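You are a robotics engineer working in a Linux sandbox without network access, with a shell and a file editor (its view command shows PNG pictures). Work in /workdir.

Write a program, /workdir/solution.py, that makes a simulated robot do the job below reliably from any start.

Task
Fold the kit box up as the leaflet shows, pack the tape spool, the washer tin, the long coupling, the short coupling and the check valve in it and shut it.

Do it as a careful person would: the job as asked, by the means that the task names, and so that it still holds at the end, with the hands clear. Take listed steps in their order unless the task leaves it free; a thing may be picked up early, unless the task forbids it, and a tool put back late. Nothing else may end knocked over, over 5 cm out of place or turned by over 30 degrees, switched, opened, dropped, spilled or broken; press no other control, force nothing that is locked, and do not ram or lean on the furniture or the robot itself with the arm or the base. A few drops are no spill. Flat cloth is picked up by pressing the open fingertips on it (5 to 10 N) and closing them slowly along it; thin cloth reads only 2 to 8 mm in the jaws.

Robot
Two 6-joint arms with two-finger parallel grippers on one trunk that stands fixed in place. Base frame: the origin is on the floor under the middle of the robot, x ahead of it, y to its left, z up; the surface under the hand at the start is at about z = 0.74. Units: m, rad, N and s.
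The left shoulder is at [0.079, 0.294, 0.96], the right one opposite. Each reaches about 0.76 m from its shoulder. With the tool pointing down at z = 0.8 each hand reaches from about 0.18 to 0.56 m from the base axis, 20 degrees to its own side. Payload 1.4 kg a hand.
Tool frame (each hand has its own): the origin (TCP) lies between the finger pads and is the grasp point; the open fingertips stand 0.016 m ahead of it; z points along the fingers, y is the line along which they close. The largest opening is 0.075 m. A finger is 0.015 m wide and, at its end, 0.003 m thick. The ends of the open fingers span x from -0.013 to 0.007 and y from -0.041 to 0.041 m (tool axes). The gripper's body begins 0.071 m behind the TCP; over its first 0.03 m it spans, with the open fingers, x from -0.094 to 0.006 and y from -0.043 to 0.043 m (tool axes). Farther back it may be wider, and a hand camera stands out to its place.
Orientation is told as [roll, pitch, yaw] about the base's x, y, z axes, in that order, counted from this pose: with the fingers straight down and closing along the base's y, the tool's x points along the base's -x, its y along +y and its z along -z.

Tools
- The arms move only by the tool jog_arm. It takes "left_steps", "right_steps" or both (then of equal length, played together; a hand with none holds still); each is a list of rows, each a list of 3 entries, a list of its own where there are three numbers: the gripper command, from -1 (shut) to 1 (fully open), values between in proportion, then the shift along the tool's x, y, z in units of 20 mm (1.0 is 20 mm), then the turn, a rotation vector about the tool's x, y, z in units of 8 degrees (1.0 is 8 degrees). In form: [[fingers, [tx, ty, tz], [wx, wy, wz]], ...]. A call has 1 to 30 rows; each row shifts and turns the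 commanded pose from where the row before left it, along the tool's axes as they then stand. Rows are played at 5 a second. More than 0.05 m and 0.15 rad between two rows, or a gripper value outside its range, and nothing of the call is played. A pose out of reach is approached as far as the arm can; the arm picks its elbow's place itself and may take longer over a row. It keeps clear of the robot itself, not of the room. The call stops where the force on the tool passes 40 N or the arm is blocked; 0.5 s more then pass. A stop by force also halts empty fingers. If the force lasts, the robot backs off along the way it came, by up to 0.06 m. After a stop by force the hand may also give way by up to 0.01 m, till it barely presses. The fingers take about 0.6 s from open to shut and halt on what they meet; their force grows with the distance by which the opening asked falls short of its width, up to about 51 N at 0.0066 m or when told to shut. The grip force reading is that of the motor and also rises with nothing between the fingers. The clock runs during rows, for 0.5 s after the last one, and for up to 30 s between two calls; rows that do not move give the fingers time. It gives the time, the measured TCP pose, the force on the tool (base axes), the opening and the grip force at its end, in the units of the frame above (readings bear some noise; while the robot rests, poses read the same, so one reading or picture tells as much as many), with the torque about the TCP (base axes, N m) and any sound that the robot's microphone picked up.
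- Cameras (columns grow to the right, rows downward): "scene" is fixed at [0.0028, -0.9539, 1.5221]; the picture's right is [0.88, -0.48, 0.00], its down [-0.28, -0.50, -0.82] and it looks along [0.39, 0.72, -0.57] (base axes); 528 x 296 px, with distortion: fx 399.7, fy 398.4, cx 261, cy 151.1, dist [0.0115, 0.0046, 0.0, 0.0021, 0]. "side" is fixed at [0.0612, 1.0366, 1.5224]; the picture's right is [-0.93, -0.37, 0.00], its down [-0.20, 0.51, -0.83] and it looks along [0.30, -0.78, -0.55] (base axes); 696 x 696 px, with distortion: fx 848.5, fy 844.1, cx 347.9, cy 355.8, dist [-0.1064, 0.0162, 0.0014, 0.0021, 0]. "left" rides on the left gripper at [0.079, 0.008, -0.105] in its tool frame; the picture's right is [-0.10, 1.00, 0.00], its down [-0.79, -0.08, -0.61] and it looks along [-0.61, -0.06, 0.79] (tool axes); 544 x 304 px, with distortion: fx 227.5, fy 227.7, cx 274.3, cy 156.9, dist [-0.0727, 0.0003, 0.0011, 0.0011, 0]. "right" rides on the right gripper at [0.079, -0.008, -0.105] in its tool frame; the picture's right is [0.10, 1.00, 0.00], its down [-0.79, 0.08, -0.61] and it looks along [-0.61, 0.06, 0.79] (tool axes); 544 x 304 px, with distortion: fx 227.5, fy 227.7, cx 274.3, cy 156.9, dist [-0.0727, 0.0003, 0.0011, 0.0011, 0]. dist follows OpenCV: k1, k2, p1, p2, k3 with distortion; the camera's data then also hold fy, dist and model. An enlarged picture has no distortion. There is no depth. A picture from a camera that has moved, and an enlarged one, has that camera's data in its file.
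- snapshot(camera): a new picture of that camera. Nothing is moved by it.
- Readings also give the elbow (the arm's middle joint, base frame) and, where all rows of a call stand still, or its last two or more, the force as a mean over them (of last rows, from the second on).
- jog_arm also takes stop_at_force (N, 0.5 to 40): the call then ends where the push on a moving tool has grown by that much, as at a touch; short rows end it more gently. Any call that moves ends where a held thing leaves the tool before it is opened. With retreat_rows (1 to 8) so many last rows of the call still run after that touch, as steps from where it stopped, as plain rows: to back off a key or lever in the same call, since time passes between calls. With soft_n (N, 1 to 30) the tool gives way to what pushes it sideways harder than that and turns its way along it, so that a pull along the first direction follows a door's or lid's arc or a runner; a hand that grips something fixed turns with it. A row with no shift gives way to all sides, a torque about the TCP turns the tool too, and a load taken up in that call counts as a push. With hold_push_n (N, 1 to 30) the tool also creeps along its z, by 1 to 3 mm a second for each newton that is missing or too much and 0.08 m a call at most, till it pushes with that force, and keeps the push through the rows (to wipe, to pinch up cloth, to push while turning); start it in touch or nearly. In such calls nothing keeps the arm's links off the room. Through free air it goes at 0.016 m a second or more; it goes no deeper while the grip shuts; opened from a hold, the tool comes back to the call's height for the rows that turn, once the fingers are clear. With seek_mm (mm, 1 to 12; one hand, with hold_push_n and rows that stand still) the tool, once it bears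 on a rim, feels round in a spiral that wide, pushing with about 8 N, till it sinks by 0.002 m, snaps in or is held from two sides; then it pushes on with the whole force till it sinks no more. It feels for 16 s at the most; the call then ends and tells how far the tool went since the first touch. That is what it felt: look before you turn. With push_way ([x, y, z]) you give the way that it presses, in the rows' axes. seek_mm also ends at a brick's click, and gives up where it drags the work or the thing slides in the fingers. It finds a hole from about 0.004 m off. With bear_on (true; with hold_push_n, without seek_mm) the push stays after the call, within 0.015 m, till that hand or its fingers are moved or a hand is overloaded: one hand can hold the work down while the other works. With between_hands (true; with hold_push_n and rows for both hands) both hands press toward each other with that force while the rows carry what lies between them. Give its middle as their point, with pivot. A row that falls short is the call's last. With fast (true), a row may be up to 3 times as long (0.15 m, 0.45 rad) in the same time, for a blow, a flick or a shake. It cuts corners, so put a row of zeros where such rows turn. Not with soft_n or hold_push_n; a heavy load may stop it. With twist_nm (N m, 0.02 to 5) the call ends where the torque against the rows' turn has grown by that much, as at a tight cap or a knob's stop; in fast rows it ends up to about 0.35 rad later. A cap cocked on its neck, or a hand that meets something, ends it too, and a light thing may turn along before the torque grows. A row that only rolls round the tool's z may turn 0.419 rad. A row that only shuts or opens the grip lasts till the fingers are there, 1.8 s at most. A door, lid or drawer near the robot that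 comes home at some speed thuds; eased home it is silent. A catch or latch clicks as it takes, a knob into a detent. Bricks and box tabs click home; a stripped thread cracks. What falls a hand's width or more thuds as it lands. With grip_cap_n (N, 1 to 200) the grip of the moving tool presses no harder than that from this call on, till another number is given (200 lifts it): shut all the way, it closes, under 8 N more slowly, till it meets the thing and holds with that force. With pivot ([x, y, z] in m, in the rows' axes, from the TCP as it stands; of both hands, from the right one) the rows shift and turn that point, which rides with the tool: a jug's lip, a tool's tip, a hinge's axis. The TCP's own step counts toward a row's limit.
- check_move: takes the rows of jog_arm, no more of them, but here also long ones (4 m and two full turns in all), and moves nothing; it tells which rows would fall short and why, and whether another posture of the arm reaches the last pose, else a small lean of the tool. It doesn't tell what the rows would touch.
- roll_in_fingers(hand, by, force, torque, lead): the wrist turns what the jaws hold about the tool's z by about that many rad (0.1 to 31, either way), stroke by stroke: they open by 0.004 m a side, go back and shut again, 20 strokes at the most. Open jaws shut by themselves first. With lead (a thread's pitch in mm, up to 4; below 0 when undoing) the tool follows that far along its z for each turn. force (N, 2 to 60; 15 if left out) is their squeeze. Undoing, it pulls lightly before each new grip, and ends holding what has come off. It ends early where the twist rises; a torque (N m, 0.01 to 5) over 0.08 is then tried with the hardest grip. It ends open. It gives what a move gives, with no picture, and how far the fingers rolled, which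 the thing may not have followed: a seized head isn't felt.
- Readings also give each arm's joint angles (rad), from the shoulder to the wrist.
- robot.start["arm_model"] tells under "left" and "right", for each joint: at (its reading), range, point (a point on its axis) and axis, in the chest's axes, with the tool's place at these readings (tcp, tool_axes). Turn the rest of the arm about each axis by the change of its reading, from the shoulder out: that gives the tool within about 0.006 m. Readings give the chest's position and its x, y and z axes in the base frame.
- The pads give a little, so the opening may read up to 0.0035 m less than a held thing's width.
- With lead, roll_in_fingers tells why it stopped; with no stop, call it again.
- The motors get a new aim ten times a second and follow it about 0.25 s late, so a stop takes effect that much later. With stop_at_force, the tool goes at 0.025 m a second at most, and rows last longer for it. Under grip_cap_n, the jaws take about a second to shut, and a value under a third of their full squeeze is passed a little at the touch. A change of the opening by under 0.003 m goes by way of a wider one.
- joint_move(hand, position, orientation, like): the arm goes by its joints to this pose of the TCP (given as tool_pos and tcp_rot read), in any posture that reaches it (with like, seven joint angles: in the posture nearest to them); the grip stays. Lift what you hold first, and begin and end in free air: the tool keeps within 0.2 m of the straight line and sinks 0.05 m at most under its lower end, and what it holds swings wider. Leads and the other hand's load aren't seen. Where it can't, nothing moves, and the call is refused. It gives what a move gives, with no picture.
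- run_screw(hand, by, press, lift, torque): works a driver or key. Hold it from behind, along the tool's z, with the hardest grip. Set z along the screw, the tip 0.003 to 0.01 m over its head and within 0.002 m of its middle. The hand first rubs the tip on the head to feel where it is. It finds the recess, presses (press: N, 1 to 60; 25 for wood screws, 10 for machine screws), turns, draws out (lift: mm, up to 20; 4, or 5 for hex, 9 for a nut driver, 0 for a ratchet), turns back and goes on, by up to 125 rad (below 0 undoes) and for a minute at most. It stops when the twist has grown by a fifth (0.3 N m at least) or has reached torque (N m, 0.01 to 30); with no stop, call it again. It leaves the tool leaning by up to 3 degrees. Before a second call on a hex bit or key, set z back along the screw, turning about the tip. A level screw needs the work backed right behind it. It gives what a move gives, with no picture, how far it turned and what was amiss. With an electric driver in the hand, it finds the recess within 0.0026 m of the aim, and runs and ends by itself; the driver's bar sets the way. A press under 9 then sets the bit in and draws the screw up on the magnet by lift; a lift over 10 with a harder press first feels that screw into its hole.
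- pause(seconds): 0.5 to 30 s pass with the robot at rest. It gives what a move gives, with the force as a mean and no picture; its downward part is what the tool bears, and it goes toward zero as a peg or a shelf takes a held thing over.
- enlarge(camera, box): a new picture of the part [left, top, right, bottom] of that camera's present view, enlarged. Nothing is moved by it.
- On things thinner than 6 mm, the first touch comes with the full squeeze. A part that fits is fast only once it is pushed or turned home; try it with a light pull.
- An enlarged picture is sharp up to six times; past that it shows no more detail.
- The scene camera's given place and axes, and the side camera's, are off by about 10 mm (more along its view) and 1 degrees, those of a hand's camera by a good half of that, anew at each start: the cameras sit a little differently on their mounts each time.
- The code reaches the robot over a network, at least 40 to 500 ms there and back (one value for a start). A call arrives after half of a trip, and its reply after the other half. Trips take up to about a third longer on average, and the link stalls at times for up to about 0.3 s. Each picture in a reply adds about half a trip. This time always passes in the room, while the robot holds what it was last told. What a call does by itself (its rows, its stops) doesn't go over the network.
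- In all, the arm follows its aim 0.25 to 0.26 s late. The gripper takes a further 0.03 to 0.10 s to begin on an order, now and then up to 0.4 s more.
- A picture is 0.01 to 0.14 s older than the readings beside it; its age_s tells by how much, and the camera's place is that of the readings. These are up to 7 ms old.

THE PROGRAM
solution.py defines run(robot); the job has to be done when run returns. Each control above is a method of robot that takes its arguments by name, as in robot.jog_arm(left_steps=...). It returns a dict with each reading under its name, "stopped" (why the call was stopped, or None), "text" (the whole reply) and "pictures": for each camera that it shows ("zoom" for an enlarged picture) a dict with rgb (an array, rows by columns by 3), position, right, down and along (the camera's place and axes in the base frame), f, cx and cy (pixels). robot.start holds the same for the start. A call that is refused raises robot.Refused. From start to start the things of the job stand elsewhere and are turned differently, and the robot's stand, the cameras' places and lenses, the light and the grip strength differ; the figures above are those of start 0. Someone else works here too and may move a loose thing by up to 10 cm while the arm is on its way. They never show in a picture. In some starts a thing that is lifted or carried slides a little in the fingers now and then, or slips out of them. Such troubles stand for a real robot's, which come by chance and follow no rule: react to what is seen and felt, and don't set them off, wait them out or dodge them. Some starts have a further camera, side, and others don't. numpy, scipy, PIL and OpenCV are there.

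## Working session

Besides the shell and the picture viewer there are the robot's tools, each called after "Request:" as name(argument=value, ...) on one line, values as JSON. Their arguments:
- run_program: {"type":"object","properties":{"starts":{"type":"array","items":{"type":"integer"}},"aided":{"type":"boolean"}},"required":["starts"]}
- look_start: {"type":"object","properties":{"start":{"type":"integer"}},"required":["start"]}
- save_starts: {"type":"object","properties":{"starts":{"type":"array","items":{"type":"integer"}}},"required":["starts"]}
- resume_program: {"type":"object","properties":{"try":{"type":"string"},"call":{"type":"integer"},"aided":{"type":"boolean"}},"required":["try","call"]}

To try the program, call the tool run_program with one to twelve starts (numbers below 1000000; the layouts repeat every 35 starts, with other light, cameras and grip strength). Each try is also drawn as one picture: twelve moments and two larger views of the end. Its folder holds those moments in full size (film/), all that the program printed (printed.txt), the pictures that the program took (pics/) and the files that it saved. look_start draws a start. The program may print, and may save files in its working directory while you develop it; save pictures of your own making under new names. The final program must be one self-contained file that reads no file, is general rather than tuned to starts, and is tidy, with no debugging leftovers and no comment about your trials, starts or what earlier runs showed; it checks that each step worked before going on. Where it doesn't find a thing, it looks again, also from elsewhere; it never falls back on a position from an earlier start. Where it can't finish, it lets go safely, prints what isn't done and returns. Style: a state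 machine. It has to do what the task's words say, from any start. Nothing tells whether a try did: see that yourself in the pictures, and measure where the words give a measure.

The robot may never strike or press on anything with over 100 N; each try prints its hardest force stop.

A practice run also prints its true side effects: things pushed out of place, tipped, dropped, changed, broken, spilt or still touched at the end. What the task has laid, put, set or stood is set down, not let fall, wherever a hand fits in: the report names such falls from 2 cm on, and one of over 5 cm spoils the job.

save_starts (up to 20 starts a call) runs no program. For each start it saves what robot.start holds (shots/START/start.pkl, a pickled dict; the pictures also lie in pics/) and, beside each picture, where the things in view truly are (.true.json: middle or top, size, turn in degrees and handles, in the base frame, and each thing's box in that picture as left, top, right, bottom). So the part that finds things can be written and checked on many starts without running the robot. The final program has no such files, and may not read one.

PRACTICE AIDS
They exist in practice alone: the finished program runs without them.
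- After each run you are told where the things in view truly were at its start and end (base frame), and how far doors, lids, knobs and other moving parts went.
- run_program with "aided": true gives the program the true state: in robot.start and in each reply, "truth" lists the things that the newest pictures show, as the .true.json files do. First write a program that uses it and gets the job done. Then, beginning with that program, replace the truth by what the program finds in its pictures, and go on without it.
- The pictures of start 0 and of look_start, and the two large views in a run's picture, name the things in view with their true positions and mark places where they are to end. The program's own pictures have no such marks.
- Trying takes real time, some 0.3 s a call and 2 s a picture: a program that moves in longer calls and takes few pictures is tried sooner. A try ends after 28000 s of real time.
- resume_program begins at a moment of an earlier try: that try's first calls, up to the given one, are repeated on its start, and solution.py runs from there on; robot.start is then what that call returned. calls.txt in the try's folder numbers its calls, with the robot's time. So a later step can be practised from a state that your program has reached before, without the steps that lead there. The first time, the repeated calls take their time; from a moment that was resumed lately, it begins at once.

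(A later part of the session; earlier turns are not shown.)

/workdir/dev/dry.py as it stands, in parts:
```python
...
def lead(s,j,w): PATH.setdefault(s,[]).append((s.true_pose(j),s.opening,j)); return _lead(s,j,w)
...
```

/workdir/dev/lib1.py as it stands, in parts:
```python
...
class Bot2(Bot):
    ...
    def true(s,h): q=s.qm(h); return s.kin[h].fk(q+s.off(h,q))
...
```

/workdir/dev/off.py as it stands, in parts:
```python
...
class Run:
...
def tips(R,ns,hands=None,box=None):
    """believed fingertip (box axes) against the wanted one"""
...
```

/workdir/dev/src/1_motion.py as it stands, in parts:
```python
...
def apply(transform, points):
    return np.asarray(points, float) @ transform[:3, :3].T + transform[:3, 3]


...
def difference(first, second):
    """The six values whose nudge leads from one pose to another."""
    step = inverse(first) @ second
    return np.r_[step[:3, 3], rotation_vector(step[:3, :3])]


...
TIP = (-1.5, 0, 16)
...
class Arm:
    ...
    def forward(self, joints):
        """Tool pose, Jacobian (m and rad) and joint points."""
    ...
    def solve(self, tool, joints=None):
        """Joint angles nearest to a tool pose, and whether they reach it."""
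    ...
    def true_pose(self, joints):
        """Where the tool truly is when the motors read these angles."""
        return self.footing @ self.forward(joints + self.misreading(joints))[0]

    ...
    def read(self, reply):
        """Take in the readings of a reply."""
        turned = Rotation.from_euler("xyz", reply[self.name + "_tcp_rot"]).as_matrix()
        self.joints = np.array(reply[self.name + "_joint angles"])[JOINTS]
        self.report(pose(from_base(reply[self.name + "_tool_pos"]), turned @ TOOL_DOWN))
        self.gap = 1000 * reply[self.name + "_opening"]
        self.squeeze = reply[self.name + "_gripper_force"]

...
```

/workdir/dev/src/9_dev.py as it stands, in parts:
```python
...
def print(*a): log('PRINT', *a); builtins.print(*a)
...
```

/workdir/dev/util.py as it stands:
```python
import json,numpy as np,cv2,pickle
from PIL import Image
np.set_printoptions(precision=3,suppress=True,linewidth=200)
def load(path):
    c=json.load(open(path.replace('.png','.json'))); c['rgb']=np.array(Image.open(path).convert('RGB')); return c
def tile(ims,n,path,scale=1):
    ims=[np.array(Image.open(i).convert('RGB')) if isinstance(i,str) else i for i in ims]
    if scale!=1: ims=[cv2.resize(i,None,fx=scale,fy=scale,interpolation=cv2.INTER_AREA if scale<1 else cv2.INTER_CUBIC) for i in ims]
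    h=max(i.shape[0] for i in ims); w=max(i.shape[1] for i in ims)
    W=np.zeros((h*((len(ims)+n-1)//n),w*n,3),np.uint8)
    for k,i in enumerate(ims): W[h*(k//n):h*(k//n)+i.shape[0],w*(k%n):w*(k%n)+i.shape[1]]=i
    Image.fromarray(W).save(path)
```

```bash
cd /workdir && cat dev/src/2b_parts.py; ls runs | tail -12; nproc; cat dev/build.py dev/off.py dev/end.py
```

```text
# ---------------------------------------------------------------- the parts

WHITE, GREY, DARK = [(level,) * 3 for level in (0.96, 0.4, 0.26)]
BLUE, DEEP_BLUE, PALE_BLUE = (0.3, 0.45, 0.67), (0.13, 0.22, 0.35), (0.44, 0.55, 0.69)
BRASS, DULL_BRASS, BORE = (0.68, 0.55, 0.33), (0.28, 0.23, 0.13), (0.16, 0.12, 0.06)


class Part:
    """A round part to be packed, and where it was last seen.

    Its shape is a stack of (radius, bottom, top, colour of the side, colour of the end).
    """

    def __init__(self, name, shape, grip_height, slot, least_match):
        self.name, self.shape, self.slot, self.least_match = name, shape, slot, least_match
        self.radius, self.length = shape[0][0], shape[-1][2]
        self.upright_grip_height = grip_height
        self.place = None
        self.heading = None         # of its axis, if it lies on its side
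        self.packed = False

    @property
    def height(self):
        return self.length if self.heading is None else 2 * self.radius

    @property
    def extent(self):
        return self.radius if self.heading is None else np.hypot(self.radius, self.length / 2)

    @property
    def grip_height(self):
        return self.upright_grip_height if self.heading is None else 3


def list_parts():
    def coupling(length):
        return [(15.3, 0, 13, DULL_BRASS, BRASS), (9, 13, length, BRASS, BRASS),
                (6, length, length, BORE, BORE)]

    return [Part("tape spool", [(25, 0, 17, DEEP_BLUE, BLUE), (21.5, 17, 17, WHITE, WHITE),
                                (10.6, 17, 17, DARK, DARK)], 3, (-42, -20), 0.55),
            Part("washer tin", [(21, 0, 20, GREY, WHITE)], 4, (40, -22), 0.6),
            Part("check valve", [(10, 0, 24, GREY, WHITE), (5.8, 24, 24, PALE_BLUE, PALE_BLUE)],
                 6, (-46, 36), 0.3),
            Part("short coupling", coupling(29), 2, (45, 34), 0.5),
            Part("long coupling", coupling(43), 2, (-2, 30), 0.5)]


def disc(size):
    return cv2.getStructuringElement(cv2.MORPH_ELLIPSE, (size, size))


def tones(rgb):
    """Brightness and warmth, on a scale that the strength of the light only shifts."""
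    return np.log(np.float32(rgb) + 15) @ np.float32([[0.35, 1], [0.35, 0], [0, -1]])


class Patch:
    """What a picture shows around a spot, square to the line of sight and at a fixed scale."""

    PITCH, SIZE = 1.25, 121

    def __init__(self, picture, spot):
        self.eye, self.middle = picture.camera[:3, 3], np.r_[spot[:2], 15]
        self.distance = np.linalg.norm(self.middle - self.eye)
        ahead = (self.middle - self.eye) / self.distance
        across = np.cross(picture.camera[:3, 1], ahead)
        across /= np.linalg.norm(across)
        self.axes = np.array([across, np.cross(ahead, across), ahead])
        offsets = self.PITCH * (np.mgrid[:self.SIZE, :self.SIZE].T - self.SIZE // 2)
        pixels = picture.project(self.middle + offsets @ self.axes[:2]).astype(np.float32)
        valid, card = (cv2.remap(mask.view(np.uint8), pixels, None, cv2.INTER_NEAREST)
                       for mask in (picture.valid, picture.cardness > 0))
        self.in_view = valid[45:-45, 45:-45].mean() > 0.8
        if self.in_view:
            inner = np.s_[25:-25, 25:-25]
            if card[inner].sum() < 0.5 * valid[inner].sum():    # on the table: leave the card out
                sheet = cv2.dilate(cv2.erode(card | 1 - valid, disc(39)), disc(47))
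                valid[(sheet & cv2.dilate(card, disc(5))) > 0] = 0
            self.valid = np.float32(valid)
            rgb = cv2.remap(picture.rgb, pixels, None, cv2.INTER_LINEAR)
            ground = np.median(np.vstack([rgb[inner][valid[inner] > 0], rgb[0, :1]]), axis=0)
            self.level, self.ground = ground[2], tones(ground)
            self.excess = (tones(rgb) - self.ground) * self.valid[..., None]

    def render(self, part, heading, white):
        """Tones and cover of the part as it would look in the middle of the patch."""
        turned = np.eye(3) if heading is None else spin(UP, heading) @ spin((0, 1, 0), 90)
        faces_us = turned[:, 2] @ self.axes[2] < 0
        circle = np.c_[np.transpose(cos_sin(np.arange(0, 360, 15))), np.zeros(24)]
        canvas = np.zeros((219, 219, 3), np.float32)
        for radius, bottom, top, side, end in part.shape[::1 if faces_us else -1]:
            rims = [radius * circle + UP * (z - part.length / 2) for z in (bottom, top)]
            for points, colour in ((np.vstack(rims), side), (rims[int(faces_us)], end)):
                seen = points @ turned.T @ self.axes.T
                pixels = 109 + 3 * seen[:, :2] / self.PITCH / (1 + seen[:, 2:] / self.distance)
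                cv2.fillConvexPoly(canvas, cv2.convexHull(np.int32(pixels.round())), 
                                   (*(tones(np.minimum(white * np.array(colour), 255)) - self.ground).tolist(), 1))
        brightness, warmth, cover = cv2.split(cv2.resize(canvas, (73, 73), interpolation=cv2.INTER_AREA))
        pixel = self.distance / Picture.FOCAL / self.PITCH
        return cv2.merge([cv2.GaussianBlur(brightness, (0, 0), 0.8 * pixel),
                          cv2.GaussianBlur(warmth, (0, 0), 1.4 * pixel)]), cover

    def match(self, part, heading, reach):
        """The share of the local contrast that the part explains, and its best place."""
        def total(image, kernel):
            return cv2.matchTemplate(image, kernel, cv2.TM_CCORR)

        def explained(white):
            looks, cover = self.render(part, heading, white)
            around = cv2.dilate(np.float32(cover > 0.3), disc(15))
            gain = 2 * total(self.excess, looks) - total(self.valid, (looks ** 2).sum(axis=2))
            return gain / total((self.excess ** 2).sum(axis=2) + 0.001, around)

        share = np.maximum(explained(1.35 * self.level), explained(2 * self.level))
        shifts = self.PITCH * (np.mgrid[:len(share), :len(share)].T - len(share) // 2)
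        share[np.linalg.norm(shifts, axis=2) > reach] = -1
        weights = np.maximum(share - share.max() + 0.05, 0)[..., None]
        sight = self.middle + (shifts * weights).sum(axis=(0, 1)) / weights.sum() @ self.axes[:2] - self.eye
        height = part.length / 2 if heading is None else part.radius
        return share.max(), (self.eye + sight * (height - self.eye[2]) / sight[2])[:2]


def odd_spots(picture):
    """Places on the table where something small stands out from its surroundings."""
    cell = 3
    xs, ys = np.arange(150, 830, cell), np.arange(-660, 660, cell)
    valid = picture.overhead(picture.valid, xs, ys, 15) > 0.99
    rgb = picture.overhead(picture.rgb, xs, ys, 15).clip(0, 255)
    rgb[~valid] = np.median(picture.rgb[picture.valid], axis=0)
    contrast = np.linalg.norm(tones(rgb) - tones(cv2.medianBlur(rgb.astype(np.uint8), 35)), axis=2)
    contrast = cv2.GaussianBlur(np.minimum(contrast, 0.6), (0, 0), 3.5)
    peaks = (contrast == cv2.dilate(contrast, np.ones((9, 9), np.uint8))) & (contrast > 0.06)
    return [np.array([xs[row], ys[column]]) for row, column in np.argwhere(peaks)]


def find_parts(pictures, parts, headings=(None,), taken=()):
    """Sightings {part: (place, heading)} that hold up in all pictures that show the place."""
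    def near(first, second, distance):
        return np.linalg.norm(first - second) < distance

    guesses = []
    for picture in pictures:
        for patch in (Patch(picture, spot) for spot in odd_spots(picture)):
            if patch.in_view and patch.distance < 650:
                guesses += [(*patch.match(part, heading, 30), part, heading)
                            for part in parts for heading in headings]
    checked = []
    for score, place, part, heading in sorted(guesses, key=lambda guess: -guess[0]):
        if score > 0.3 and not any(part is old[2] and near(place, old[1], 15) for old in checked):
            patches = [patch for patch in (Patch(picture, place) for picture in pictures) if patch.in_view]
            if patches:
                scores, places = map(np.array, zip(*(patch.match(part, heading, 8) for patch in patches)))
                weights = np.array([patch.distance ** -3 for patch in patches])
                checked.append((np.average(scores.clip(0), weights=weights) - 0.06 * (heading is not None),
                                np.average(places, 0, weights * scores.clip(0.01)), part, heading))
    found, taken = {}, list(taken)
    for score, place, part, heading in sorted(checked, key=lambda guess: -guess[0]):
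        if (score > part.least_match and part not in found and abs(place[1]) < 625
                and not any(near(place, other, 20) for other in taken)):
            log('  found', part.name, round(score, 2), place.round(), heading)
            found[part] = place, heading
            taken.append(place)
    return found


def find_table_edge(pictures):
    """The x of the table's near edge: the line along y at which the pictures change most."""
    xs, ys = np.arange(170, 350, 2), np.arange(-450, 450, 4)
    strength, seen = np.zeros(len(xs) - 4), np.zeros(len(xs) - 4)
    for picture in pictures:
        bare = picture.overhead(picture.valid & (picture.cardness < 0), xs, ys, 0) > 0.99
        bare = cv2.erode(bare.astype(np.uint8), np.ones((9, 5), np.uint8))[2:-2]
        tones = np.log(picture.overhead(picture.rgb, xs, ys, 0) + 10) @ [[0, -2], [1, 4], [0, -2]]
        change = np.clip(tones[4:] - tones[:-4], -0.15, 0.15) * bare[..., None]
        strength += np.linalg.norm(change.sum(axis=1), axis=1)
        seen += bare.sum(axis=1)
    strength /= seen + 150
    log('  edge', xs[2 + strength.argmax()], round(strength.max(), 3))
    return xs[2 + strength.argmax()] if strength.max() > 0.04 else xs[0]


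061_start2
061_start7
061_start9
062_start10
062_start13
062_start17
062_start7
063_start10
064_start10
064_start13
064_start17
064_start7
2
"""build.py [STOP_STATE|-] [run_dir_prefix call]  -> solution.py (dev build)"""
import sys,glob,base64
a=sys.argv[1:]; st=None
if len(a)>2:
    d=glob.glob(f'/workdir/runs/{a[1]}*')[0]; st=base64.b64encode(open(f'{d}/state_{a[2]}.pkl','rb').read()).decode(); print(d)
src=''.join(open(f).read() for f in sorted(glob.glob('/workdir/dev/src/*.py')))+f'\nSTATE={st!r}\nSTOP={a[0] if a else None!r}\n'
compile(src,'s','exec'); open('/workdir/solution.py','w').write(src)
"""offline access to recorded runs, with the present sources"""
import os,sys,glob,pickle,json
sys.path.insert(0,'/workdir/dev')
from PIL import Image
from util import tile
os.makedirs('/tmp/off',exist_ok=True); os.chdir('/tmp/off'); STATE=None; STOP=None
exec(''.join(open(f).read() for f in sorted(glob.glob('/workdir/dev/src/*.py'))))
os.chdir('/workdir'); np.set_printoptions(legacy='1.25')
class Run:
    def __init__(s,d):
        s.d=d=glob.glob(f'/workdir/runs/{d}')[0]; s.rec=loads(open(d+'/rec.pkl','rb').read()); s.pics=s.rec['pics']; s.calls=s.rec['calls']; s.job=s.rec['job']
        f=[x for x in sorted(glob.glob(d+'/pics/*.png'),key=lambda x:int(x.split('/')[-1].split('_')[0])) if '/000_' not in x and ('left' in x.split('/')[-1] or 'right' in x.split('/')[-1])]
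        s.files=f[len(f)-len(s.pics):]
    def hand(s,i): return s.files[i].split('_')[-1][:-4]
    def rgb(s,i): return np.array(Image.open(s.files[i]).convert('RGB'))
    def picture(s,i,camera=None):
        p=s.pics[i]; r=Picture(dict(p['raw'],rgb=s.rgb(i)),p['camera'],p['blockers']); REC['pics'].clear()
        if camera is not None: r.camera=camera
        return r
def draw(p,box=None,camera=None):
    im=np.clip(p.rgb,0,255).astype(np.uint8); im[~p.valid]=im[~p.valid]//2+np.uint8([0,0,70])
    if box is not None:
        for T,(n,o) in zip(box.panel_poses(),PANELS): cv2.polylines(im,[np.int32(16*p.project(apply(T,o),camera))],True,(255,0,0),1,cv2.LINE_AA,4)
    return im
def tips(R,ns,hands=None,box=None):
    """believed fingertip (box axes) against the wanted one"""
    for c in R.calls:
        if c['n'] in ns and c['name']=='jog_arm':
            fits=[f for f in R.rec['fits'] if R.calls[R.pics[f['pics'][-1]]['call']]['n']<=c['n']]
            b=box or (fits[-1]['box'] if fits else R.job.box); out=[]
            for a in R.job.driver.arms:
                if a.name+'_steps' in c['args'] and (hands is None or a.name in hands):
                    a=copy.copy(a); a.heading=c['arms'][a.name]['heading']; a.read(c['r']); W=a.true_pose(c['arms'][a.name]['wanted'])
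                    w=b.local(apply(W,TIP)); out+=[a.name[0],w.round(),'err',(b.local(apply(a.tool,TIP))-w).round(1),'F',(c['arms'][a.name]['wrench'][:3]@b.transform[:3,:3]).round(1),'w',round(a.gap,1)]
            print(c['n'],c['by'][:9],*out)
import sys,glob; sys.path.insert(0,'/workdir/dev')
from util import *
ims=[np.array(Image.open(d+'/film.png').convert('RGB'))[620:980] for p in sys.argv[1:] for d in sorted(glob.glob('/workdir/runs/'+p))]
tile(ims,1 if len(ims)<3 else 2,'/tmp/o.png',1 if len(ims)<3 else 0.6)
```

```bash
cd /workdir && grep -n -A60 '== FOLD_SIDES' runs/064_start7/log.txt | cut -c1-200 | head -110
```

```text
79:== FOLD_SIDES call 180 clock 402.6 real 293
80-    . 189 push_over Sf=73 y=122
81-    . 190 push_over Sf=89
82-  raised ('side', 1) (87.35092737969683, 32.884599084772056)
83-    . 191 push_over Sf=140 EfF=-11 EfB=-11
84-  pressed ('side', 1) 159.36462787741576 28.5135444551611
85-    . 192 push_over Sf=76 EfF=-1 EfB=-1
86-   TEXT 195 push_over ['stopped in row 14 (left hand): the arm was blocked; the commanded pose is now the measured one']
87-    . 195 push_over Sf=128
88-   TEXT 196 push_over ['stopped in row 6 (left hand): the arm was blocked; the commanded pose is now the measured one']
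89-    . 196 push_over Sf=125 x=394
90-   TEXT 197 push_over ['stopped in row 6 (left hand): the arm was blocked; the commanded pose is now the measured one']
91-    . 197 push_over Sf=116 x=391 yaw=3
92-   TEXT 198 push_over ['stopped in row 6 (left hand): the arm was blocked; the commanded pose is now the measured one']
93-    . 198 push_over x=387
94-PRINT While standing the side walls up: a move was stopped.
95-    . 200 let_go Sf=79 x=382 y=126 yaw=6
96-  FIT#13 0.58 379.1 126.4 6.2 (382 125 6) Sn=20(23) Sf=24(79)
97-  FIT#14 0.67 379.1 126.3 6.1 (382 125 6) Sn=22(23) Sf=10(79)
98:== FOLD_SIDES call 209 clock 471.5 real 347
99-== CREASE_SIDES call 209 clock 471.5 real 347
100-  FIT#15 0.66 379.2 123.5 6.0 (382 125 6) Sn=21(23) Sf=10(79)
101-  FIT#16 0.69 379.0 125.6 5.8 (382 125 6) Sn=22(23) Sf=8(79)
102-  FIT#17 0.66 379.0 126.5 6.0 (382 125 6)
103-  table [132.  -28.5  -4.3]
104-    . 232 crease Sf=94 x=385
105-    . 233 crease Sf=98
106-    . 234 crease Sf=105
107-    . 235 crease Sf=109 x=383
108-    . 236 crease Sf=115
109-    . 237 crease Sf=122 x=385 y=128
110-  pinch (142.2, -20) True [(45, 0), (12, 14), (12, 13), (11, 11), (3, 19), (2, 19), (3, 19)]
111-   TEXT 238 crease ['stopped in row 2 (left hand): the force on the tool passed its limit at 40 N (the readings are from after the stop); the commanded']
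112-    . 238 crease x=391 y=131 yaw=3
113-    . 239 crease Sf=79 x=412 y=137
114-  FIT#18 0.62 409.5 138.2 3.2 (412 137 3) Sn=20(23) Sf=-20(79)
115-  FIT#19 0.63 409.3 138.1 3.0 (412 137 3) Sn=21(23) Sf=7(79)
116-== CREASE_SIDES call 247 clock 558.6 real 408
117-    . 251 drag x=397 y=125 yaw=1
118-  FIT#20 0.57 394.3 125.6 0.9 (397 124 1) Sn=20(23) Sf=-24(79)
119-  FIT#21 0.61 394.6 125.7 0.6 (397 124 1) Sn=22(23) Sf=3(79)
120-  FIT#22 0.66 393.4 126.0 1.0 (397 124 1)
121-  table [139.5 -24.3  -3.5]
122-    . 270 crease Sf=94 x=399
123-    . 271 crease Sf=96
124-    . 272 crease Sf=103
125-    . 273 crease Sf=108
126-    . 274 crease Sf=114
127-    . 275 crease Sf=122 x=411 y=128 yaw=-1
128-  pinch (142.2, -20) True [(43, 1), (9, 14), (8, 14), (8, 11), (3, 17), (3, 17), (3, 18)]
129-    . 276 crease Sf=79 x=430 y=132
130-  FIT#23 0.86 428.4 133.0 -1.5 (430 132 -2) Sn=21(23) Sf=-19(79)
131-== CREASE_SIDES call 280 clock 635.2 real 469
132-    . 284 drag x=405 y=123
133-  FIT#24 0.61 402.0 124.1 -2.1 (404 123 -2) Sn=20(23) Sf=-26(79)
134-  FIT#25 0.59 401.7 123.9 -2.3 (404 123 -2) Sn=22(23) Sf=-25(79)
135-    . 297 drag x=401 y=121
136-  FIT#26 0.60 398.8 122.9 -2.0 (401 121 -2) Sn=20(23) Sf=-27(79)
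137-  FIT#27 0.59 398.8 122.7 -2.2 (401 121 -2) Sn=22(23) Sf=-27(79)
138-  FIT#28 0.58 398.3 122.6 -2.2 (401 121 -2)
139-  table [139.5 -24.8  -4.6]
140-    . 316 crease Sf=93 x=404
141-    . 317 crease Sf=95
142-    . 318 crease Sf=103
143-    . 319 crease Sf=108 yaw=-3
144-    . 320 crease Sf=113
145-    . 321 crease Sf=121 x=415 y=123
146-  pinch (142.2, -20) True [(43, 1), (8, 13), (8, 14), (8, 10), (2, 21), (2, 21), (3, 21)]
147-    . 322 crease Sf=79 x=439 y=127
148-  FIT#29 0.74 436.9 128.2 -4.4 (439 127 -4) Sn=20(22) Sf=-15(79)
149-== CREASE_SIDES call 326 clock 745.0 real 544
150-    . 330 drag x=408 y=121
151-  FIT#30 0.62 404.7 122.1 -4.1 (407 121 -4) Sn=19(22) Sf=-22(79)
152-  FIT#31 0.56 404.5 122.1 -4.3 (407 121 -4) Sn=22(22) Sf=-21(79)
153-    . 343 drag x=403
154-  FIT#32 0.62 401.3 121.1 -3.8 (403 120 -4) Sn=19(22) Sf=-24(79)
155-  FIT#33 0.58 401.1 120.9 -4.0 (403 120 -4) Sn=21(22) Sf=-23(79)
156-  FIT#34 0.63 400.6 121.1 -3.9 (403 120 -4)
157-  table [142.  -28.8  -5.1]
158-    . 361 crease x=405
```

```bash
cd /workdir && for s in 13 17; do sed -n '/== FOLD_SIDES/,/== FOLD_EARS/p' runs/064_start$s/log.txt | grep -v '^    \.' | cut -c1-200; done; grep '^==' runs/064_start13/log.txt | awk '{print $2,$4,$6,$8}' | tr '\n' ';'
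```

```text
== FOLD_SIDES call 175 clock 433.2 real 310
  raised ('side', 1) (87.98106744920075, 31.89279887222409)
  pressed ('side', 1) 157.60622235635594 26.60868956715529
  pressed ('side', 1) 157.4913802766895 27.109199785483618
  pressed ('side', 1) 157.75166544983392 29.39355885651614
  raised ('side', -1) (75.16120397387462, 40.33115902534613)
  pressed ('side', -1) 149.40394237282536 39.70023421039764
  pressed ('side', -1) 159.5588555826021 38.23742881242493
  FIT#11 0.98 387.9 -116.3 -0.5 (388 -116 -1) Sn=88(89) EnF=-40(-39) EnB=-38(-39) Sf=81(82) EfF=-2(-2) EfB=-2(-2)
== FOLD_SIDES call 211 clock 540.5 real 390
  pressed ('side', 1) 157.21255678276225 28.466147675851097
  FIT#12 0.98 387.8 -116.5 -0.6 (388 -117 -1) Sn=88(89) EnF=-40(-39) EnB=-38(-39) Sf=82(84) EfF=-5(-4) EfB=-4(-4)
== FOLD_SIDES call 224 clock 578.9 real 421
  pressed ('side', 1) 157.16318678260424 38.20536639585606
  FIT#13 0.98 387.5 -116.7 -0.6 (388 -117 -1) Sn=88(89) EnF=-39(-39) EnB=-38(-39) Sf=85(86) EfF=-14(-14) EfB=-14(-14)
== FOLD_SIDES call 237 clock 617.4 real 450
  pressed ('side', 1) 164.08983729629185 47.349831571717225
  FIT#14 0.98 387.3 -116.9 -0.7 (388 -117 -1) Sn=88(89) EnF=-39(-39) EnB=-38(-39) Sf=90(91) EfF=-37(-37) EfB=-36(-37)
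== FOLD_SIDES call 253 clock 660.6 real 482
== FOLD_EARS call 253 clock 660.6 real 482
== FOLD_SIDES call 170 clock 407.4 real 299
  raised ('side', 1) (86.66819502500965, 34.34183958704536)
  pressed ('side', 1) 158.79049728777193 33.81862206600512
  pressed ('side', 1) 159.12396608592073 45.01399911889711
  pressed ('side', 1) 164.70662423613916 43.865072476066324
  raised ('side', -1) (75.14952700816366, 38.988353545341276)
  pressed ('side', -1) 154.92347326940262 43.161164112842336
  pressed ('side', -1) 164.859896690436 42.615124189067465
  FIT#12 0.96 396.6 120.7 -3.5 (398 122 -4) Sn=86(88) EnF=-40(-39) EnB=-38(-39) Sf=88(89) EfF=-35(-35) EfB=-34(-35)
== FOLD_SIDES call 213 clock 514.7 real 381
== FOLD_EARS call 213 clock 514.7 real 381
SURVEY 0 0 0;CLEAR 52 126.0 110;CLEAR 61 167.5 132;CLEAR 71 198.1 151;CLEAR 81 224.3 168;CREASE_SIDES 85 232.2 174;CREASE_SIDES 111 288.7 213;CREASE_SIDES 127 322.7 236;CREASE_SIDES 159 398.8 286;CREASE_SIDES 175 433.2 310;FOLD_SIDES 175 433.2 310;FOLD_SIDES 211 540.5 390;FOLD_SIDES 224 578.9 421;FOLD_SIDES 237 617.4 450;FOLD_SIDES 253 660.6 482;FOLD_EARS 253 660.6 482;FOLD_EARS 301 841.9 631;CREASE_FRONT 301 841.9 631;CREASE_FRONT 313 873.7 653;ROLL_FRONT 313 873.7 653;CREASE_LID 339 947.2 710;CREASE_LID 370 1019.6 761;CREASE_LID 388 1061.3 791;CREASE_LID 407 1101.2 823;CREASE_LID 426 1140.6 850;CREASE_LID 445 1182.8 881;CREASE_LID 465 1226.3 911;FOLD_LID 465 1226.3 911;FOLD_LID 503 1329.6 984;CREASE_BACK 503 1329.6 984;CREASE_BACK 515 1362.0 1007;PACK 515 1362.0 1007;PACK 526 1400.9 1033;PACK 537 1435.5 1060;PACK 548 1473.9 1092;PACK 558 1510.1 1122;PACK 566 1540.2 1143;SHUT 570 1547.5 1148;
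```

```bash
cd /workdir && cat > /tmp/a.py <<'E'
exec(open('dev/off.py').read())
rows=[]
for d in ['064_start7','064_start13','064_start17','062_start7','062_start13','062_start17']:
    try: R=Run(d)
    except Exception as e: print(d,e); continue
    for i,c in enumerate(R.calls[:-1]):
        if c['name']!='jog_arm': continue
        nx=R.calls[i+1]
        for a in R.job.driver.arms:
            if a.name+'_steps' not in c['args']: continue
            a=copy.copy(a); a.heading=c['arms'][a.name]['heading']; a.read(c['r'])
            st=c['r']['stopped']
            A=c['arms'][a.name]
            cmdj=np.clip(A['wanted']+a.lead(A['wanted'],A['wrench']),*(a.limits+(0.025,-0.025)).T)
            cmd=a.forward(cmdj)[0] if st else nx['arms'][a.name]['command']
            six=difference(a.reported,cmd); dj=a.solve(cmd,a.joints)[0]-a.joints
            rows.append((np.linalg.norm(six[:3]),np.linalg.norm(six[3:]),d,c['n'],c['by'],a.name,str(st)[:40],dj.round(2),np.round(c['r'][a.name+'_force'])))
rows.sort(key=lambda r:-r[0])
np.set_printoptions(precision=2)
for r in rows[:22]: builtins.print(round(r[0]),round(r[1],2),*r[2:])
builtins.print()
for r in rows:
    if 'block' in r[6]: builtins.print(round(r[0]),round(r[1],2),*r[2:])
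R=Run('064_start7'); tips(R,range(186,200))
E
python /tmp/a.py
```

```text
131 0.46 064_start7 195 push_over left stopped in row 14 (left hand): the arm w [ 0.02  0.12  0.09  0.23 -0.09  0.06] [ 2. -0.  1.]
129 0.46 064_start7 196 push_over left stopped in row 6 (left hand): the arm wa [ 0.02  0.12  0.08  0.24 -0.1   0.06] [ 2. -0.  2.]
128 0.47 064_start7 197 push_over left stopped in row 6 (left hand): the arm wa [ 0.02  0.12  0.07  0.26 -0.11  0.06] [2. 0. 1.]
124 0.45 064_start7 198 push_over left stopped in row 6 (left hand): the arm wa [ 0.02  0.11  0.06  0.25 -0.12  0.05] [ 1. -0.  0.]
121 0.41 064_start13 183 push_over right None [ 0.02  0.1   0.1   0.19 -0.1   0.07] [13.  1. 16.]
121 0.4 064_start13 189 push_over right None [ 0.02  0.09  0.1   0.18 -0.1   0.06] [10.  1. 15.]
120 0.4 064_start13 194 push_over right None [ 0.02  0.1   0.1   0.18 -0.09  0.06] [10. -0. 16.]
119 0.4 064_start13 218 push_over right None [ 0.02  0.1   0.09  0.19 -0.1   0.06] [10.  0. 16.]
119 0.41 064_start7 191 push_over left None [ 0.03  0.11  0.08  0.2  -0.09  0.06] [ 9. -1. 16.]
117 0.4 062_start7 164 push_over left None [ 0.03  0.11  0.09  0.18 -0.09  0.06] [ 9.  0. 17.]
117 0.39 062_start13 151 push_over right None [ 0.02  0.11  0.09  0.18 -0.09  0.06] [ 9. -1. 18.]
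116 0.3 062_start7 159 holding_down right None [ 0.03  0.14  0.09  0.07  0.06 -0.02] [-2. -4. 19.]
114 0.3 064_start13 468 holding_down right None [ 0.    0.13  0.06  0.1   0.09 -0.02] [ 0. -2. 20.]
114 0.29 062_start13 376 holding_down right None [ 0.    0.13  0.07  0.09  0.08 -0.02] [-2. -6. 20.]
113 0.3 062_start13 350 holding_down right None [ 0.    0.13  0.06  0.09  0.09 -0.02] [-0. -2. 19.]
113 0.37 062_start17 190 push_over left None [ 0.02  0.08  0.11  0.16 -0.1   0.06] [ 6.  1. 14.]
113 0.3 062_start17 185 holding_down right None [ 0.01  0.12  0.09  0.06  0.12 -0.03] [-0. -2. 23.]
113 0.29 062_start7 219 holding_down right None [ 0.03  0.13  0.09  0.07  0.07 -0.02] [-2. -2. 20.]
113 0.37 064_start13 231 push_over right None [ 0.01  0.11  0.1   0.14 -0.1   0.05] [ 6.  0. 20.]
112 0.3 062_start17 235 holding_down right None [ 0.    0.13  0.08  0.07  0.12 -0.03] [ 1. -3. 22.]
112 0.34 062_start13 139 crease right None [ 0.01  0.11  0.06  0.16 -0.06  0.01] [-3.  1. 22.]
112 0.29 062_start13 406 holding_down right None [ 0.    0.13  0.06  0.09  0.09 -0.02] [-3. -4. 21.]

186 push_over l [152. -50.  10.] err [-1.2 -2.1 -0.6] F [0. 0. 0.] w 0.0
187 push_over l [152. -50.  10.] err [-0.8 -1.3 -0. ] F [0. 0. 0.] w 0.0
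188 push_over l [152. -50.  10.] err [-0.  -0.2  0.6] F [0. 0. 0.] w 0.0
189 push_over l [116. -50.  37.] err [-5.  -3.2 -5.8] F [-3.8  0.   0.5] w 0.0
190 push_over l [106. -50.  40.] err [-10.3  -3.4  -5.5] F [-3.9  0.   0.2] w 0.0
191 push_over l [ 59. -50.  16.] err [ 8.5 -6.2 -4.2] F [ -8.2  -0.  -22.6] w 0.0
192 push_over l [127. -50.  86.] err [-1.7 -2.4  0.1] F [0. 0. 0.] w 0.0
193 push_over l [115. -50.  34.] err [-1.6 -4.2 -3.6] F [0. 0. 0.] w 0.0
194 push_over l [115. -50.  34.] err [-0.3 -0.5  0.7] F [0. 0. 0.] w 0.0
195 push_over l [ 59. -50.  16.] err [20.3 -2.7  0.6] F [ -8.2  -0.  -22.6] w 0.0
196 push_over l [ 59. -50.  16.] err [19.8 -3.7 -1.4] F [ -8.2  -0.  -22.6] w 0.0 r [-10.  58.   0.] err [-0.6  0.7  4.3] F [  0.   0. -21.] w 0.0
197 push_over l [ 59. -50.  16.] err [19.6 -5.  -4. ] F [ -8.2  -0.  -22.6] w 0.0 r [-10.  58.   0.] err [-2.6  0.8  3.9] F [  0.   0. -21.] w 0.0
198 push_over l [ 59. -50.  16.] err [16.1 -6.5 -5.9] F [ -8.2  -0.  -22.6] w 0.0 r [-10.  58.   0.] err [-4.4  0.7  4. ] F [  0.   0. -21.] w 0.0
199 let_go l [ 75. -57.  10.] err [ 1.7 -0.1 -0.7] F [0. 0. 0.] w 0.0 r [-14.  59.   4.] err [-1.1 -0.4  0.5] F [0. 0. 0.] w 0.0
```

```bash
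cd /workdir && cut -c1-220 runs/064_start10/log.txt | head -40; cat > /tmp/a.py <<'E'
exec(open('dev/off.py').read())
R=Run('064_start10')
np.set_printoptions(precision=2)
builtins.print(R.job.driver.arms[0].limits.T, R.job.driver.arms[0].offsets)
for c in R.calls:
    if c['by'] in('pull_closer',):
        a=copy.copy(R.job.driver.arms[0]); A=c['arms'][a.name]; a.heading=A['heading']; a.read(c['r'])
        builtins.print(c['n'],c['args'],apply(a.true_pose(A['wanted']),TIP).round(),apply(a.tool,TIP).round(),A['wanted'],a.joints,c['r']['left_force'],c['r']['stopped'])
for s in range(20):
    T={}
    for f in glob.glob(f'shots/{s}/pics/*.true.json'):
        j=json.load(open(f))
        for t in (j if isinstance(j,list) else j.get('things',j.get('truth'))): T[t['name']]=t
    o=[]
    for n in ['tape spool','washer tin','check valve','short coupling','long coupling']:
        if n in T:
            p=np.array(T[n].get('centre') or T[n].get('top'))[:2]*1000; o.append(f'{p[0]:.0f},{p[1]:.0f}:{np.hypot(p[0]-60,abs(p[1])-300):.0f}')
    builtins.print(s,*o)
E
python /tmp/a.py
```

```text
== SURVEY call 0 clock 0 real 0
    . 1 go_home x=486 y=-128 yaw=6
misfits [('l', 1.1), ('l', 0.5), ('l', 0.9), ('l', 1.7), ('l', 1.6), ('l', 1.6), ('l', 1.1), ('l', 1.2), ('l', 1.2), ('l', 1.1), ('l', 1.4), ('l', 1.1), ('r', 1.1), ('r', 1.0), ('r', 1.3), ('r', 1.0), ('r', 0.8), ('r', 1
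  edge 292 0.107
  found washer tin 0.88 [751. 215.] None
  found short coupling 0.84 [ 314. -197.] None
  found tape spool 0.81 [430. 243.] None
  found long coupling 0.73 [ 337. -444.] None
  found check valve 0.67 [ 406. -378.] None
== CLEAR call 52 clock 124.3 real 105
  close-up short coupling 0.78 [ 312.9 -197.6]
  grip short coupling 29.6 24.8
== CLEAR call 63 clock 164.9 real 128
  close-up tape spool 0.77 [431.6 242.6]
  grip tape spool 50.7 22.8
== CLEAR call 76 clock 197.8 real 148
  FIT#0 1.00 485.4 -128.7 5.7 (486 -128 6)
== CREASE_SIDES call 80 clock 205.8 real 154
    . 84 drag x=465 y=-125 yaw=4
  FIT#1 0.99 463.9 -126.3 3.9 (465 -125 4)
  FIT#2 0.98 464.0 -126.6 3.9 (465 -125 4)
  table [-148.8   -1.6   -0.3]
    . 98 crease Sn=3 x=462
    . 100 crease Sn=13
    . 101 crease Sn=19
    . 102 crease Sn=26
    . 103 crease Sn=32
    . 104 crease Sn=39
  pinch (-142.2, 0) True [(54, 13), (54, 15), (54, 13), (48, 14), (47, 13), (47, 13), (47, 15)]
    . 105 crease Sn=13
  FIT#3 1.00 461.3 -127.0 3.6 (462 -126 4) Sn=11(13)
== CREASE_SIDES call 108 clock 275.7 real 201
  FIT#4 0.99 461.1 -126.6 3.6 (462 -126 4)
  table [-147.9   -0.7   -0.5]
    . 114 crease Sn=16 x=460
    . 115 crease Sn=19
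    . 116 crease Sn=25
    . 117 crease Sn=32
    . 118 crease Sn=39
    . 119 crease Sn=46
[[-2.58 -1.54  0.03 -1.54  0.03 -2.06]
 [ 3.02  2.06  3.05  1.54  3.11  2.06]] [ 0.    0.01 -0.01 -0.04 -0.   -0.01]
649 {'grip_cap_n': 200, 'left_steps': 30} [622. 231. 130.] [602. 202. 103.] [ 0.22  0.61  1.88 -0.27  1.64 -1.5 ] [ 0.27  0.63  1.83 -0.15  1.64 -1.2 ] [5.9, -3.0, -2.0] None
650 {'grip_cap_n': 200, 'left_steps': 8} [622. 231. 130.] [619. 230. 127.] [ 0.22  0.61  1.88 -0.27  1.64 -1.5 ] [ 0.22  0.62  1.89 -0.28  1.66 -1.5 ] [6.1, -1.9, -1.5] None
651 {'left_steps': 11} [757. 214.  35.] [754. 213.  31.] [ 0.19  1.31  0.93 -0.02  1.63 -1.51] [ 0.2   1.31  0.95 -0.04  1.63 -1.51] [-12.4, 1.4, 3.6] None
652 {'left_steps': 22} [665. 225.  21.] [751. 215.   5.] [ 0.21  1.02  1.64 -0.44  1.64 -1.51] [ 0.2   1.36  0.95 -0.07  1.63 -1.52] [0.9, -0.4, 0.0] stopped in row 7 (left hand): the force on the tool passed its limit at 40 N (the readings are from after the stop); the commanded pose is now the measured one
653 {'left_steps': 17, 'right_steps': 17} [665. 225.  21.] [653. 230.  -0.] [ 0.21  1.02  1.64 -0.44  1.64 -1.51] [ 0.2   1.03  1.64 -0.38  1.63 -1.49] [7.9, -0.6, -0.2] None
654 {'left_steps': 11} [622. 231. 130.] [622. 234. 128.] [ 0.22  0.61  1.88 -0.27  1.64 -1.5 ] [ 0.21  0.62  1.85 -0.23  1.64 -1.49] [4.6, -0.1, -3.2] None
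663 {'grip_cap_n': 200, 'left_steps': 30} [715. 243. 130.] [714. 245. 124.] [ 0.16  0.92  1.32 -0.01  1.63 -1.51] [ 0.16  0.93  1.29  0.03  1.63 -1.51] [-8.4, 1.4, 1.1] None
672 {'grip_cap_n': 200, 'left_steps': 19} [715. 243. 130.] [713. 243. 122.] [ 0.16  0.92  1.32 -0.01  1.63 -1.51] [ 0.17  0.93  1.3   0.02  1.63 -1.51] [-9.0, 1.0, 2.2] None
681 {'grip_cap_n': 200, 'left_steps': 19} [715. 243. 130.] [713. 243. 123.] [ 0.16  0.92  1.32 -0.01  1.63 -1.51] [ 0.17  0.93  1.3   0.02  1.63 -1.51] [-8.8, 1.3, 0.8] None
690 {'grip_cap_n': 200, 'left_steps': 19} [715. 243. 130.] [714. 243. 125.] [ 0.16  0.92  1.32 -0.01  1.63 -1.51] [ 0.16  0.93  1.29  0.02  1.63 -1.51] [-9.3, 1.7, 2.7] None
699 {'grip_cap_n': 200, 'left_steps': 19} [715. 243. 130.] [714. 242. 123.] [ 0.16  0.92  1.32 -0.01  1.63 -1.51] [ 0.17  0.93  1.29  0.03  1.63 -1.51] [-8.5, 0.7, 0.6] None
708 {'grip_cap_n': 200, 'left_steps': 19} [715. 243. 130.] [716. 242. 125.] [ 0.16  0.92  1.32 -0.01  1.63 -1.51] [ 0.17  0.93  1.28  0.02  1.63 -1.51] [-7.4, 1.1, 2.1] None
717 {'grip_cap_n': 200, 'left_steps': 19} [715. 243. 130.] [714. 243. 124.] [ 0.16  0.92  1.32 -0.01  1.63 -1.51] [ 0.16  0.93  1.29  0.03  1.63 -1.51] [-8.8, 1.4, 1.9] None
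726 {'grip_cap_n': 200, 'left_steps': 19} [715. 243. 130.] [715. 243. 125.] [ 0.16  0.92  1.32 -0.01  1.63 -1.51] [ 0.16  0.93  1.29  0.02  1.63 -1.51] [-6.7, 0.5, 1.1] None
735 {'grip_cap_n': 200, 'left_steps': 19} [715. 243. 130.] [715. 243. 124.] [ 0.16  0.92  1.32 -0.01  1.63 -1.51] [ 0.17  0.93  1.28  0.03  1.63 -1.51] [-9.7, 0.9, 1.2] None
744 {'grip_cap_n': 200, 'left_steps': 19} [715. 243. 130.] [715. 243. 125.] [ 0.16  0.92  1.32 -0.01  1.63 -1.51] [ 0.17  0.93  1.29  0.02  1.63 -1.51] [-7.9, 0.5, 1.9] None
753 {'grip_cap_n': 200, 'left_steps': 19} [715. 243. 130.] [717. 242. 128.] [ 0.16  0.92  1.32 -0.01  1.63 -1.51] [ 0.17  0.93  1.28  0.02  1.63 -1.51] [-4.4, -0.3, 1.4] None
762 {'grip_cap_n': 200, 'left_steps': 19} [715. 243. 130.] [716. 242. 126.] [ 0.16  0.92  1.32 -0.01  1.63 -1.51] [ 0.17  0.94  1.27  0.03  1.63 -1.51] [-6.9, 0.7, 2.0] None
771 {'grip_cap_n': 200, 'left_steps': 19} [715. 243. 130.] [717. 244. 126.] [ 0.16  0.92  1.32 -0.01  1.63 -1.51] [ 0.16  0.94  1.28  0.02  1.63 -1.51] [-7.8, 0.8, 1.5] None
780 {'grip_cap_n': 200, 'left_steps': 19} [715. 243. 130.] [716. 244. 125.] [ 0.16  0.92  1.32 -0.01  1.63 -1.51] [ 0.16  0.94  1.28  0.03  1.64 -1.51] [-9.6, 1.1, 1.4] None
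789 {'grip_cap_n': 200, 'left_steps': 19} [715. 243. 130.] [716. 244. 125.] [ 0.16  0.92  1.32 -0.01  1.63 -1.51] [ 0.16  0.94  1.28  0.03  1.63 -1.51] [-8.5, 0.8, 1.4] None
798 {'grip_cap_n': 200, 'left_steps': 19} [715. 243. 130.] [716. 243. 124.] [ 0.16  0.92  1.32 -0.01  1.63 -1.51] [ 0.16  0.94  1.28  0.03  1.63 -1.51] [-8.0, 0.8, 1.2] None
807 {'grip_cap_n': 200, 'left_steps': 19} [715. 243. 130.] [717. 244. 126.] [ 0.16  0.92  1.32 -0.01  1.63 -1.51] [ 0.16  0.93  1.28  0.02  1.63 -1.51] [-8.1, 0.4, 1.7] None
0 572,346:514 383,366:330 627,-122:594 331,-245:277 387,-314:327
1 364,333:306 596,255:538 238,-267:181 288,-290:228 532,-329:473
2 355,328:296 531,412:484 645,-287:585 668,-191:618 340,-276:281
3 472,342:414 676,317:616 341,-371:290 476,-534:477 481,-395:432
4 655,384:601 338,355:283 436,-266:378 514,-326:455 537,-214:485
5 320,316:260 704,182:655 623,-28:625 564,-265:505 329,-274:270
6 341,121:333 601,276:542 349,-453:327 686,-358:629 324,-370:273
7 600,238:544 388,226:336 566,-394:515 377,-417:338 457,-527:457
8 371,245:316 525,204:475 559,-333:500 234,-385:194 373,-528:387
9 270,477:275 489,433:449 519,-119:493 352,-280:293 607,-366:551
10 432,244:376 752,217:697 407,-378:356 314,-197:274 338,-443:313
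11 337,315:277 581,331:522 349,-329:290 447,-289:387 584,-366:528
12 543,418:497 455,453:424 298,-272:240 357,-239:303 276,-206:236
13 275,282:216 341,249:286 304,-366:253 243,-447:235 299,-309:239
14 377,480:365 460,284:400 542,-364:486 436,-371:383 327,-90:340
15 483,308:423 647,302:587 590,-285:530 632,-109:603 414,-367:360
16 239,161:227 325,388:279 393,-262:335 466,-242:410 526,-232:471
17 359,258:302 507,221:454 257,-538:309 568,-358:511 418,-510:415
18 324,162:298 337,282:278 339,-253:283 287,-113:294 591,-427:546
19 557,432:514 455,353:399 396,-336:338 574,-282:514 368,-250:312
```

```bash
cd /workdir && sed -n '/== SHUT/,$p' runs/064_start13/log.txt | cut -c1-200; sed -n '/== CREASE_BACK/,/== PACK/p' runs/064_start13/log.txt | cut -c1-200;  sed -n '/== CREASE_BACK/,/== PACK/p' runs/064_start17/log.txt | cut -c1-100 | head -14
```

```text
== SHUT call 570 clock 1547.5 real 1148
    . 576 raise_lid lid=16
    . 579 raise_lid lid=14
    . 580 raise_lid lid=62
    . 581 tuck_flap back=90
    . 582 tuck_flap lid=74
    . 583 tuck_flap back=88 EnB=89 EfB=89
  before tuck 18.611287073771663 [   0.2 -111.    67. ] [-0.7 84.2 35.3]
  tuck 18 -25 [  0. -89.  68.] [-1. 84. 35.]
    . 593 tuck_flap flap=63
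  tuck 19 -20 [  1. -84.  62.] [-1. 84. 35.]
    . 594 tuck_flap lid=70 flap=79
  tuck 20 -9 [  1. -75.  58.] [ 0. 82. 37.]
    . 595 tuck_flap back=90 lid=67 flap=86
  tuck 21 -5 [  1. -72.  58.] [ 0. 81. 37.]
    . 596 tuck_flap flap=88
  tuck 22 -1 [  2. -69.  59.] [ 2. 79. 38.]
    . 597 tuck_flap flap=94
  tuck 23 5 [  3. -65.  59.] [ 2. 78. 40.]
    . 598 tuck_flap lid=63 flap=118 x=388 y=-35
  tuck 26 24 [  3. -50.  60.] [ 4. 74. 41.]
    . 600 tuck_flap lid=67
  down 24 23 [  2. -51.  56.] [ 4. 74. 44.]
    . 601 tuck_flap flap=114
  down 20 18 [  2. -55.  52.] [ 4. 75. 47.]
    . 602 tuck_flap lid=70 flap=110 yaw=-1
  down 17 14 [  0. -59.  46.] [ 3. 75. 49.]
  down 15 12 [ -0. -60.  45.] [ 3. 76. 48.]
  down 15 12 [ -0. -60.  45.] [ 3. 76. 48.]
    . 605 tuck_flap back=87 lid=83 flap=107
  down 8 10 [ -1. -60.  45.] [ 2. 79. 42.]
    . 607 tuck_flap lid=86 flap=92 x=384 y=-33
    . 609 tuck_flap lid=94 flap=86
  pressed [ -9.7 -56.9  49.7]
  FIT#35 0.90 382.3 -32.0 -2.4 (383 -32 -2) front=91(90) top=85(84) inner=95(95) back=88(88) lid=90(95) flap=90(85) Sn=89(90) Wn=91(93) EnF=84(90) EnB=77(90) Sf=88(89) Wf=93(94) EfF=84(90) EfB=80(90)
PRINT The box is folded, packed and shut.
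END clock 1664.8 real 1252
== CREASE_BACK call 503 clock 1329.6 real 984
    . 507 carry_by_wall x=380
    . 508 carry_by_wall back=42 EnB=86 EfB=85 y=15
    . 509 carry_by_wall back=14 EnB=82 EfB=81 x=382 y=-26
    . 510 carry_by_wall x=384 y=-32
  FIT#33 0.95 383.2 -31.9 0.1 (384 -32 0) front=90(90) top=85(85) inner=95(94) back=13(13) flap=51(51) Sn=89(90) Wn=91(93) EnF=84(90) EnB=78(82) Sf=88(90) Wf=94(95) EfF=84(90) EfB=80(81)
== CREASE_BACK call 515 clock 1362.0 real 1007
== PACK call 515 clock 1362.0 real 1007
== CREASE_BACK call 450 clock 1097.1 real 837
    . 454 carry_by_wall x=390
    . 455 carry_by_wall back=30 EfB=83 y=-1
    . 456 carry_by_wall back=8 EfB=79 x=393 y=39
    . 457 carry_by_wall x=387 y=33
  FIT#31 0.96 385.5 30.3 0.3 (387 33 0) front=91(90) top=85(84) inner=95(96) back=6(7) flap=51(52) S
== CREASE_BACK call 462 clock 1126.1 real 859
    . 466 carry_by_wall x=382
    . 467 carry_by_wall top=82 inner=97 back=30 EfB=82 y=-3
    . 468 carry_by_wall back=9 EfB=79 x=386 y=37
  FIT#32 0.94 384.0 33.4 0.8 (386 36 1) front=92(90) top=85(82) inner=95(97) back=7(8) flap=51(52) S
== CREASE_BACK call 474 clock 1154.9 real 883
    . 478 carry_by_wall x=381
    . 479 carry_by_wall back=30 EfB=82 y=0
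```

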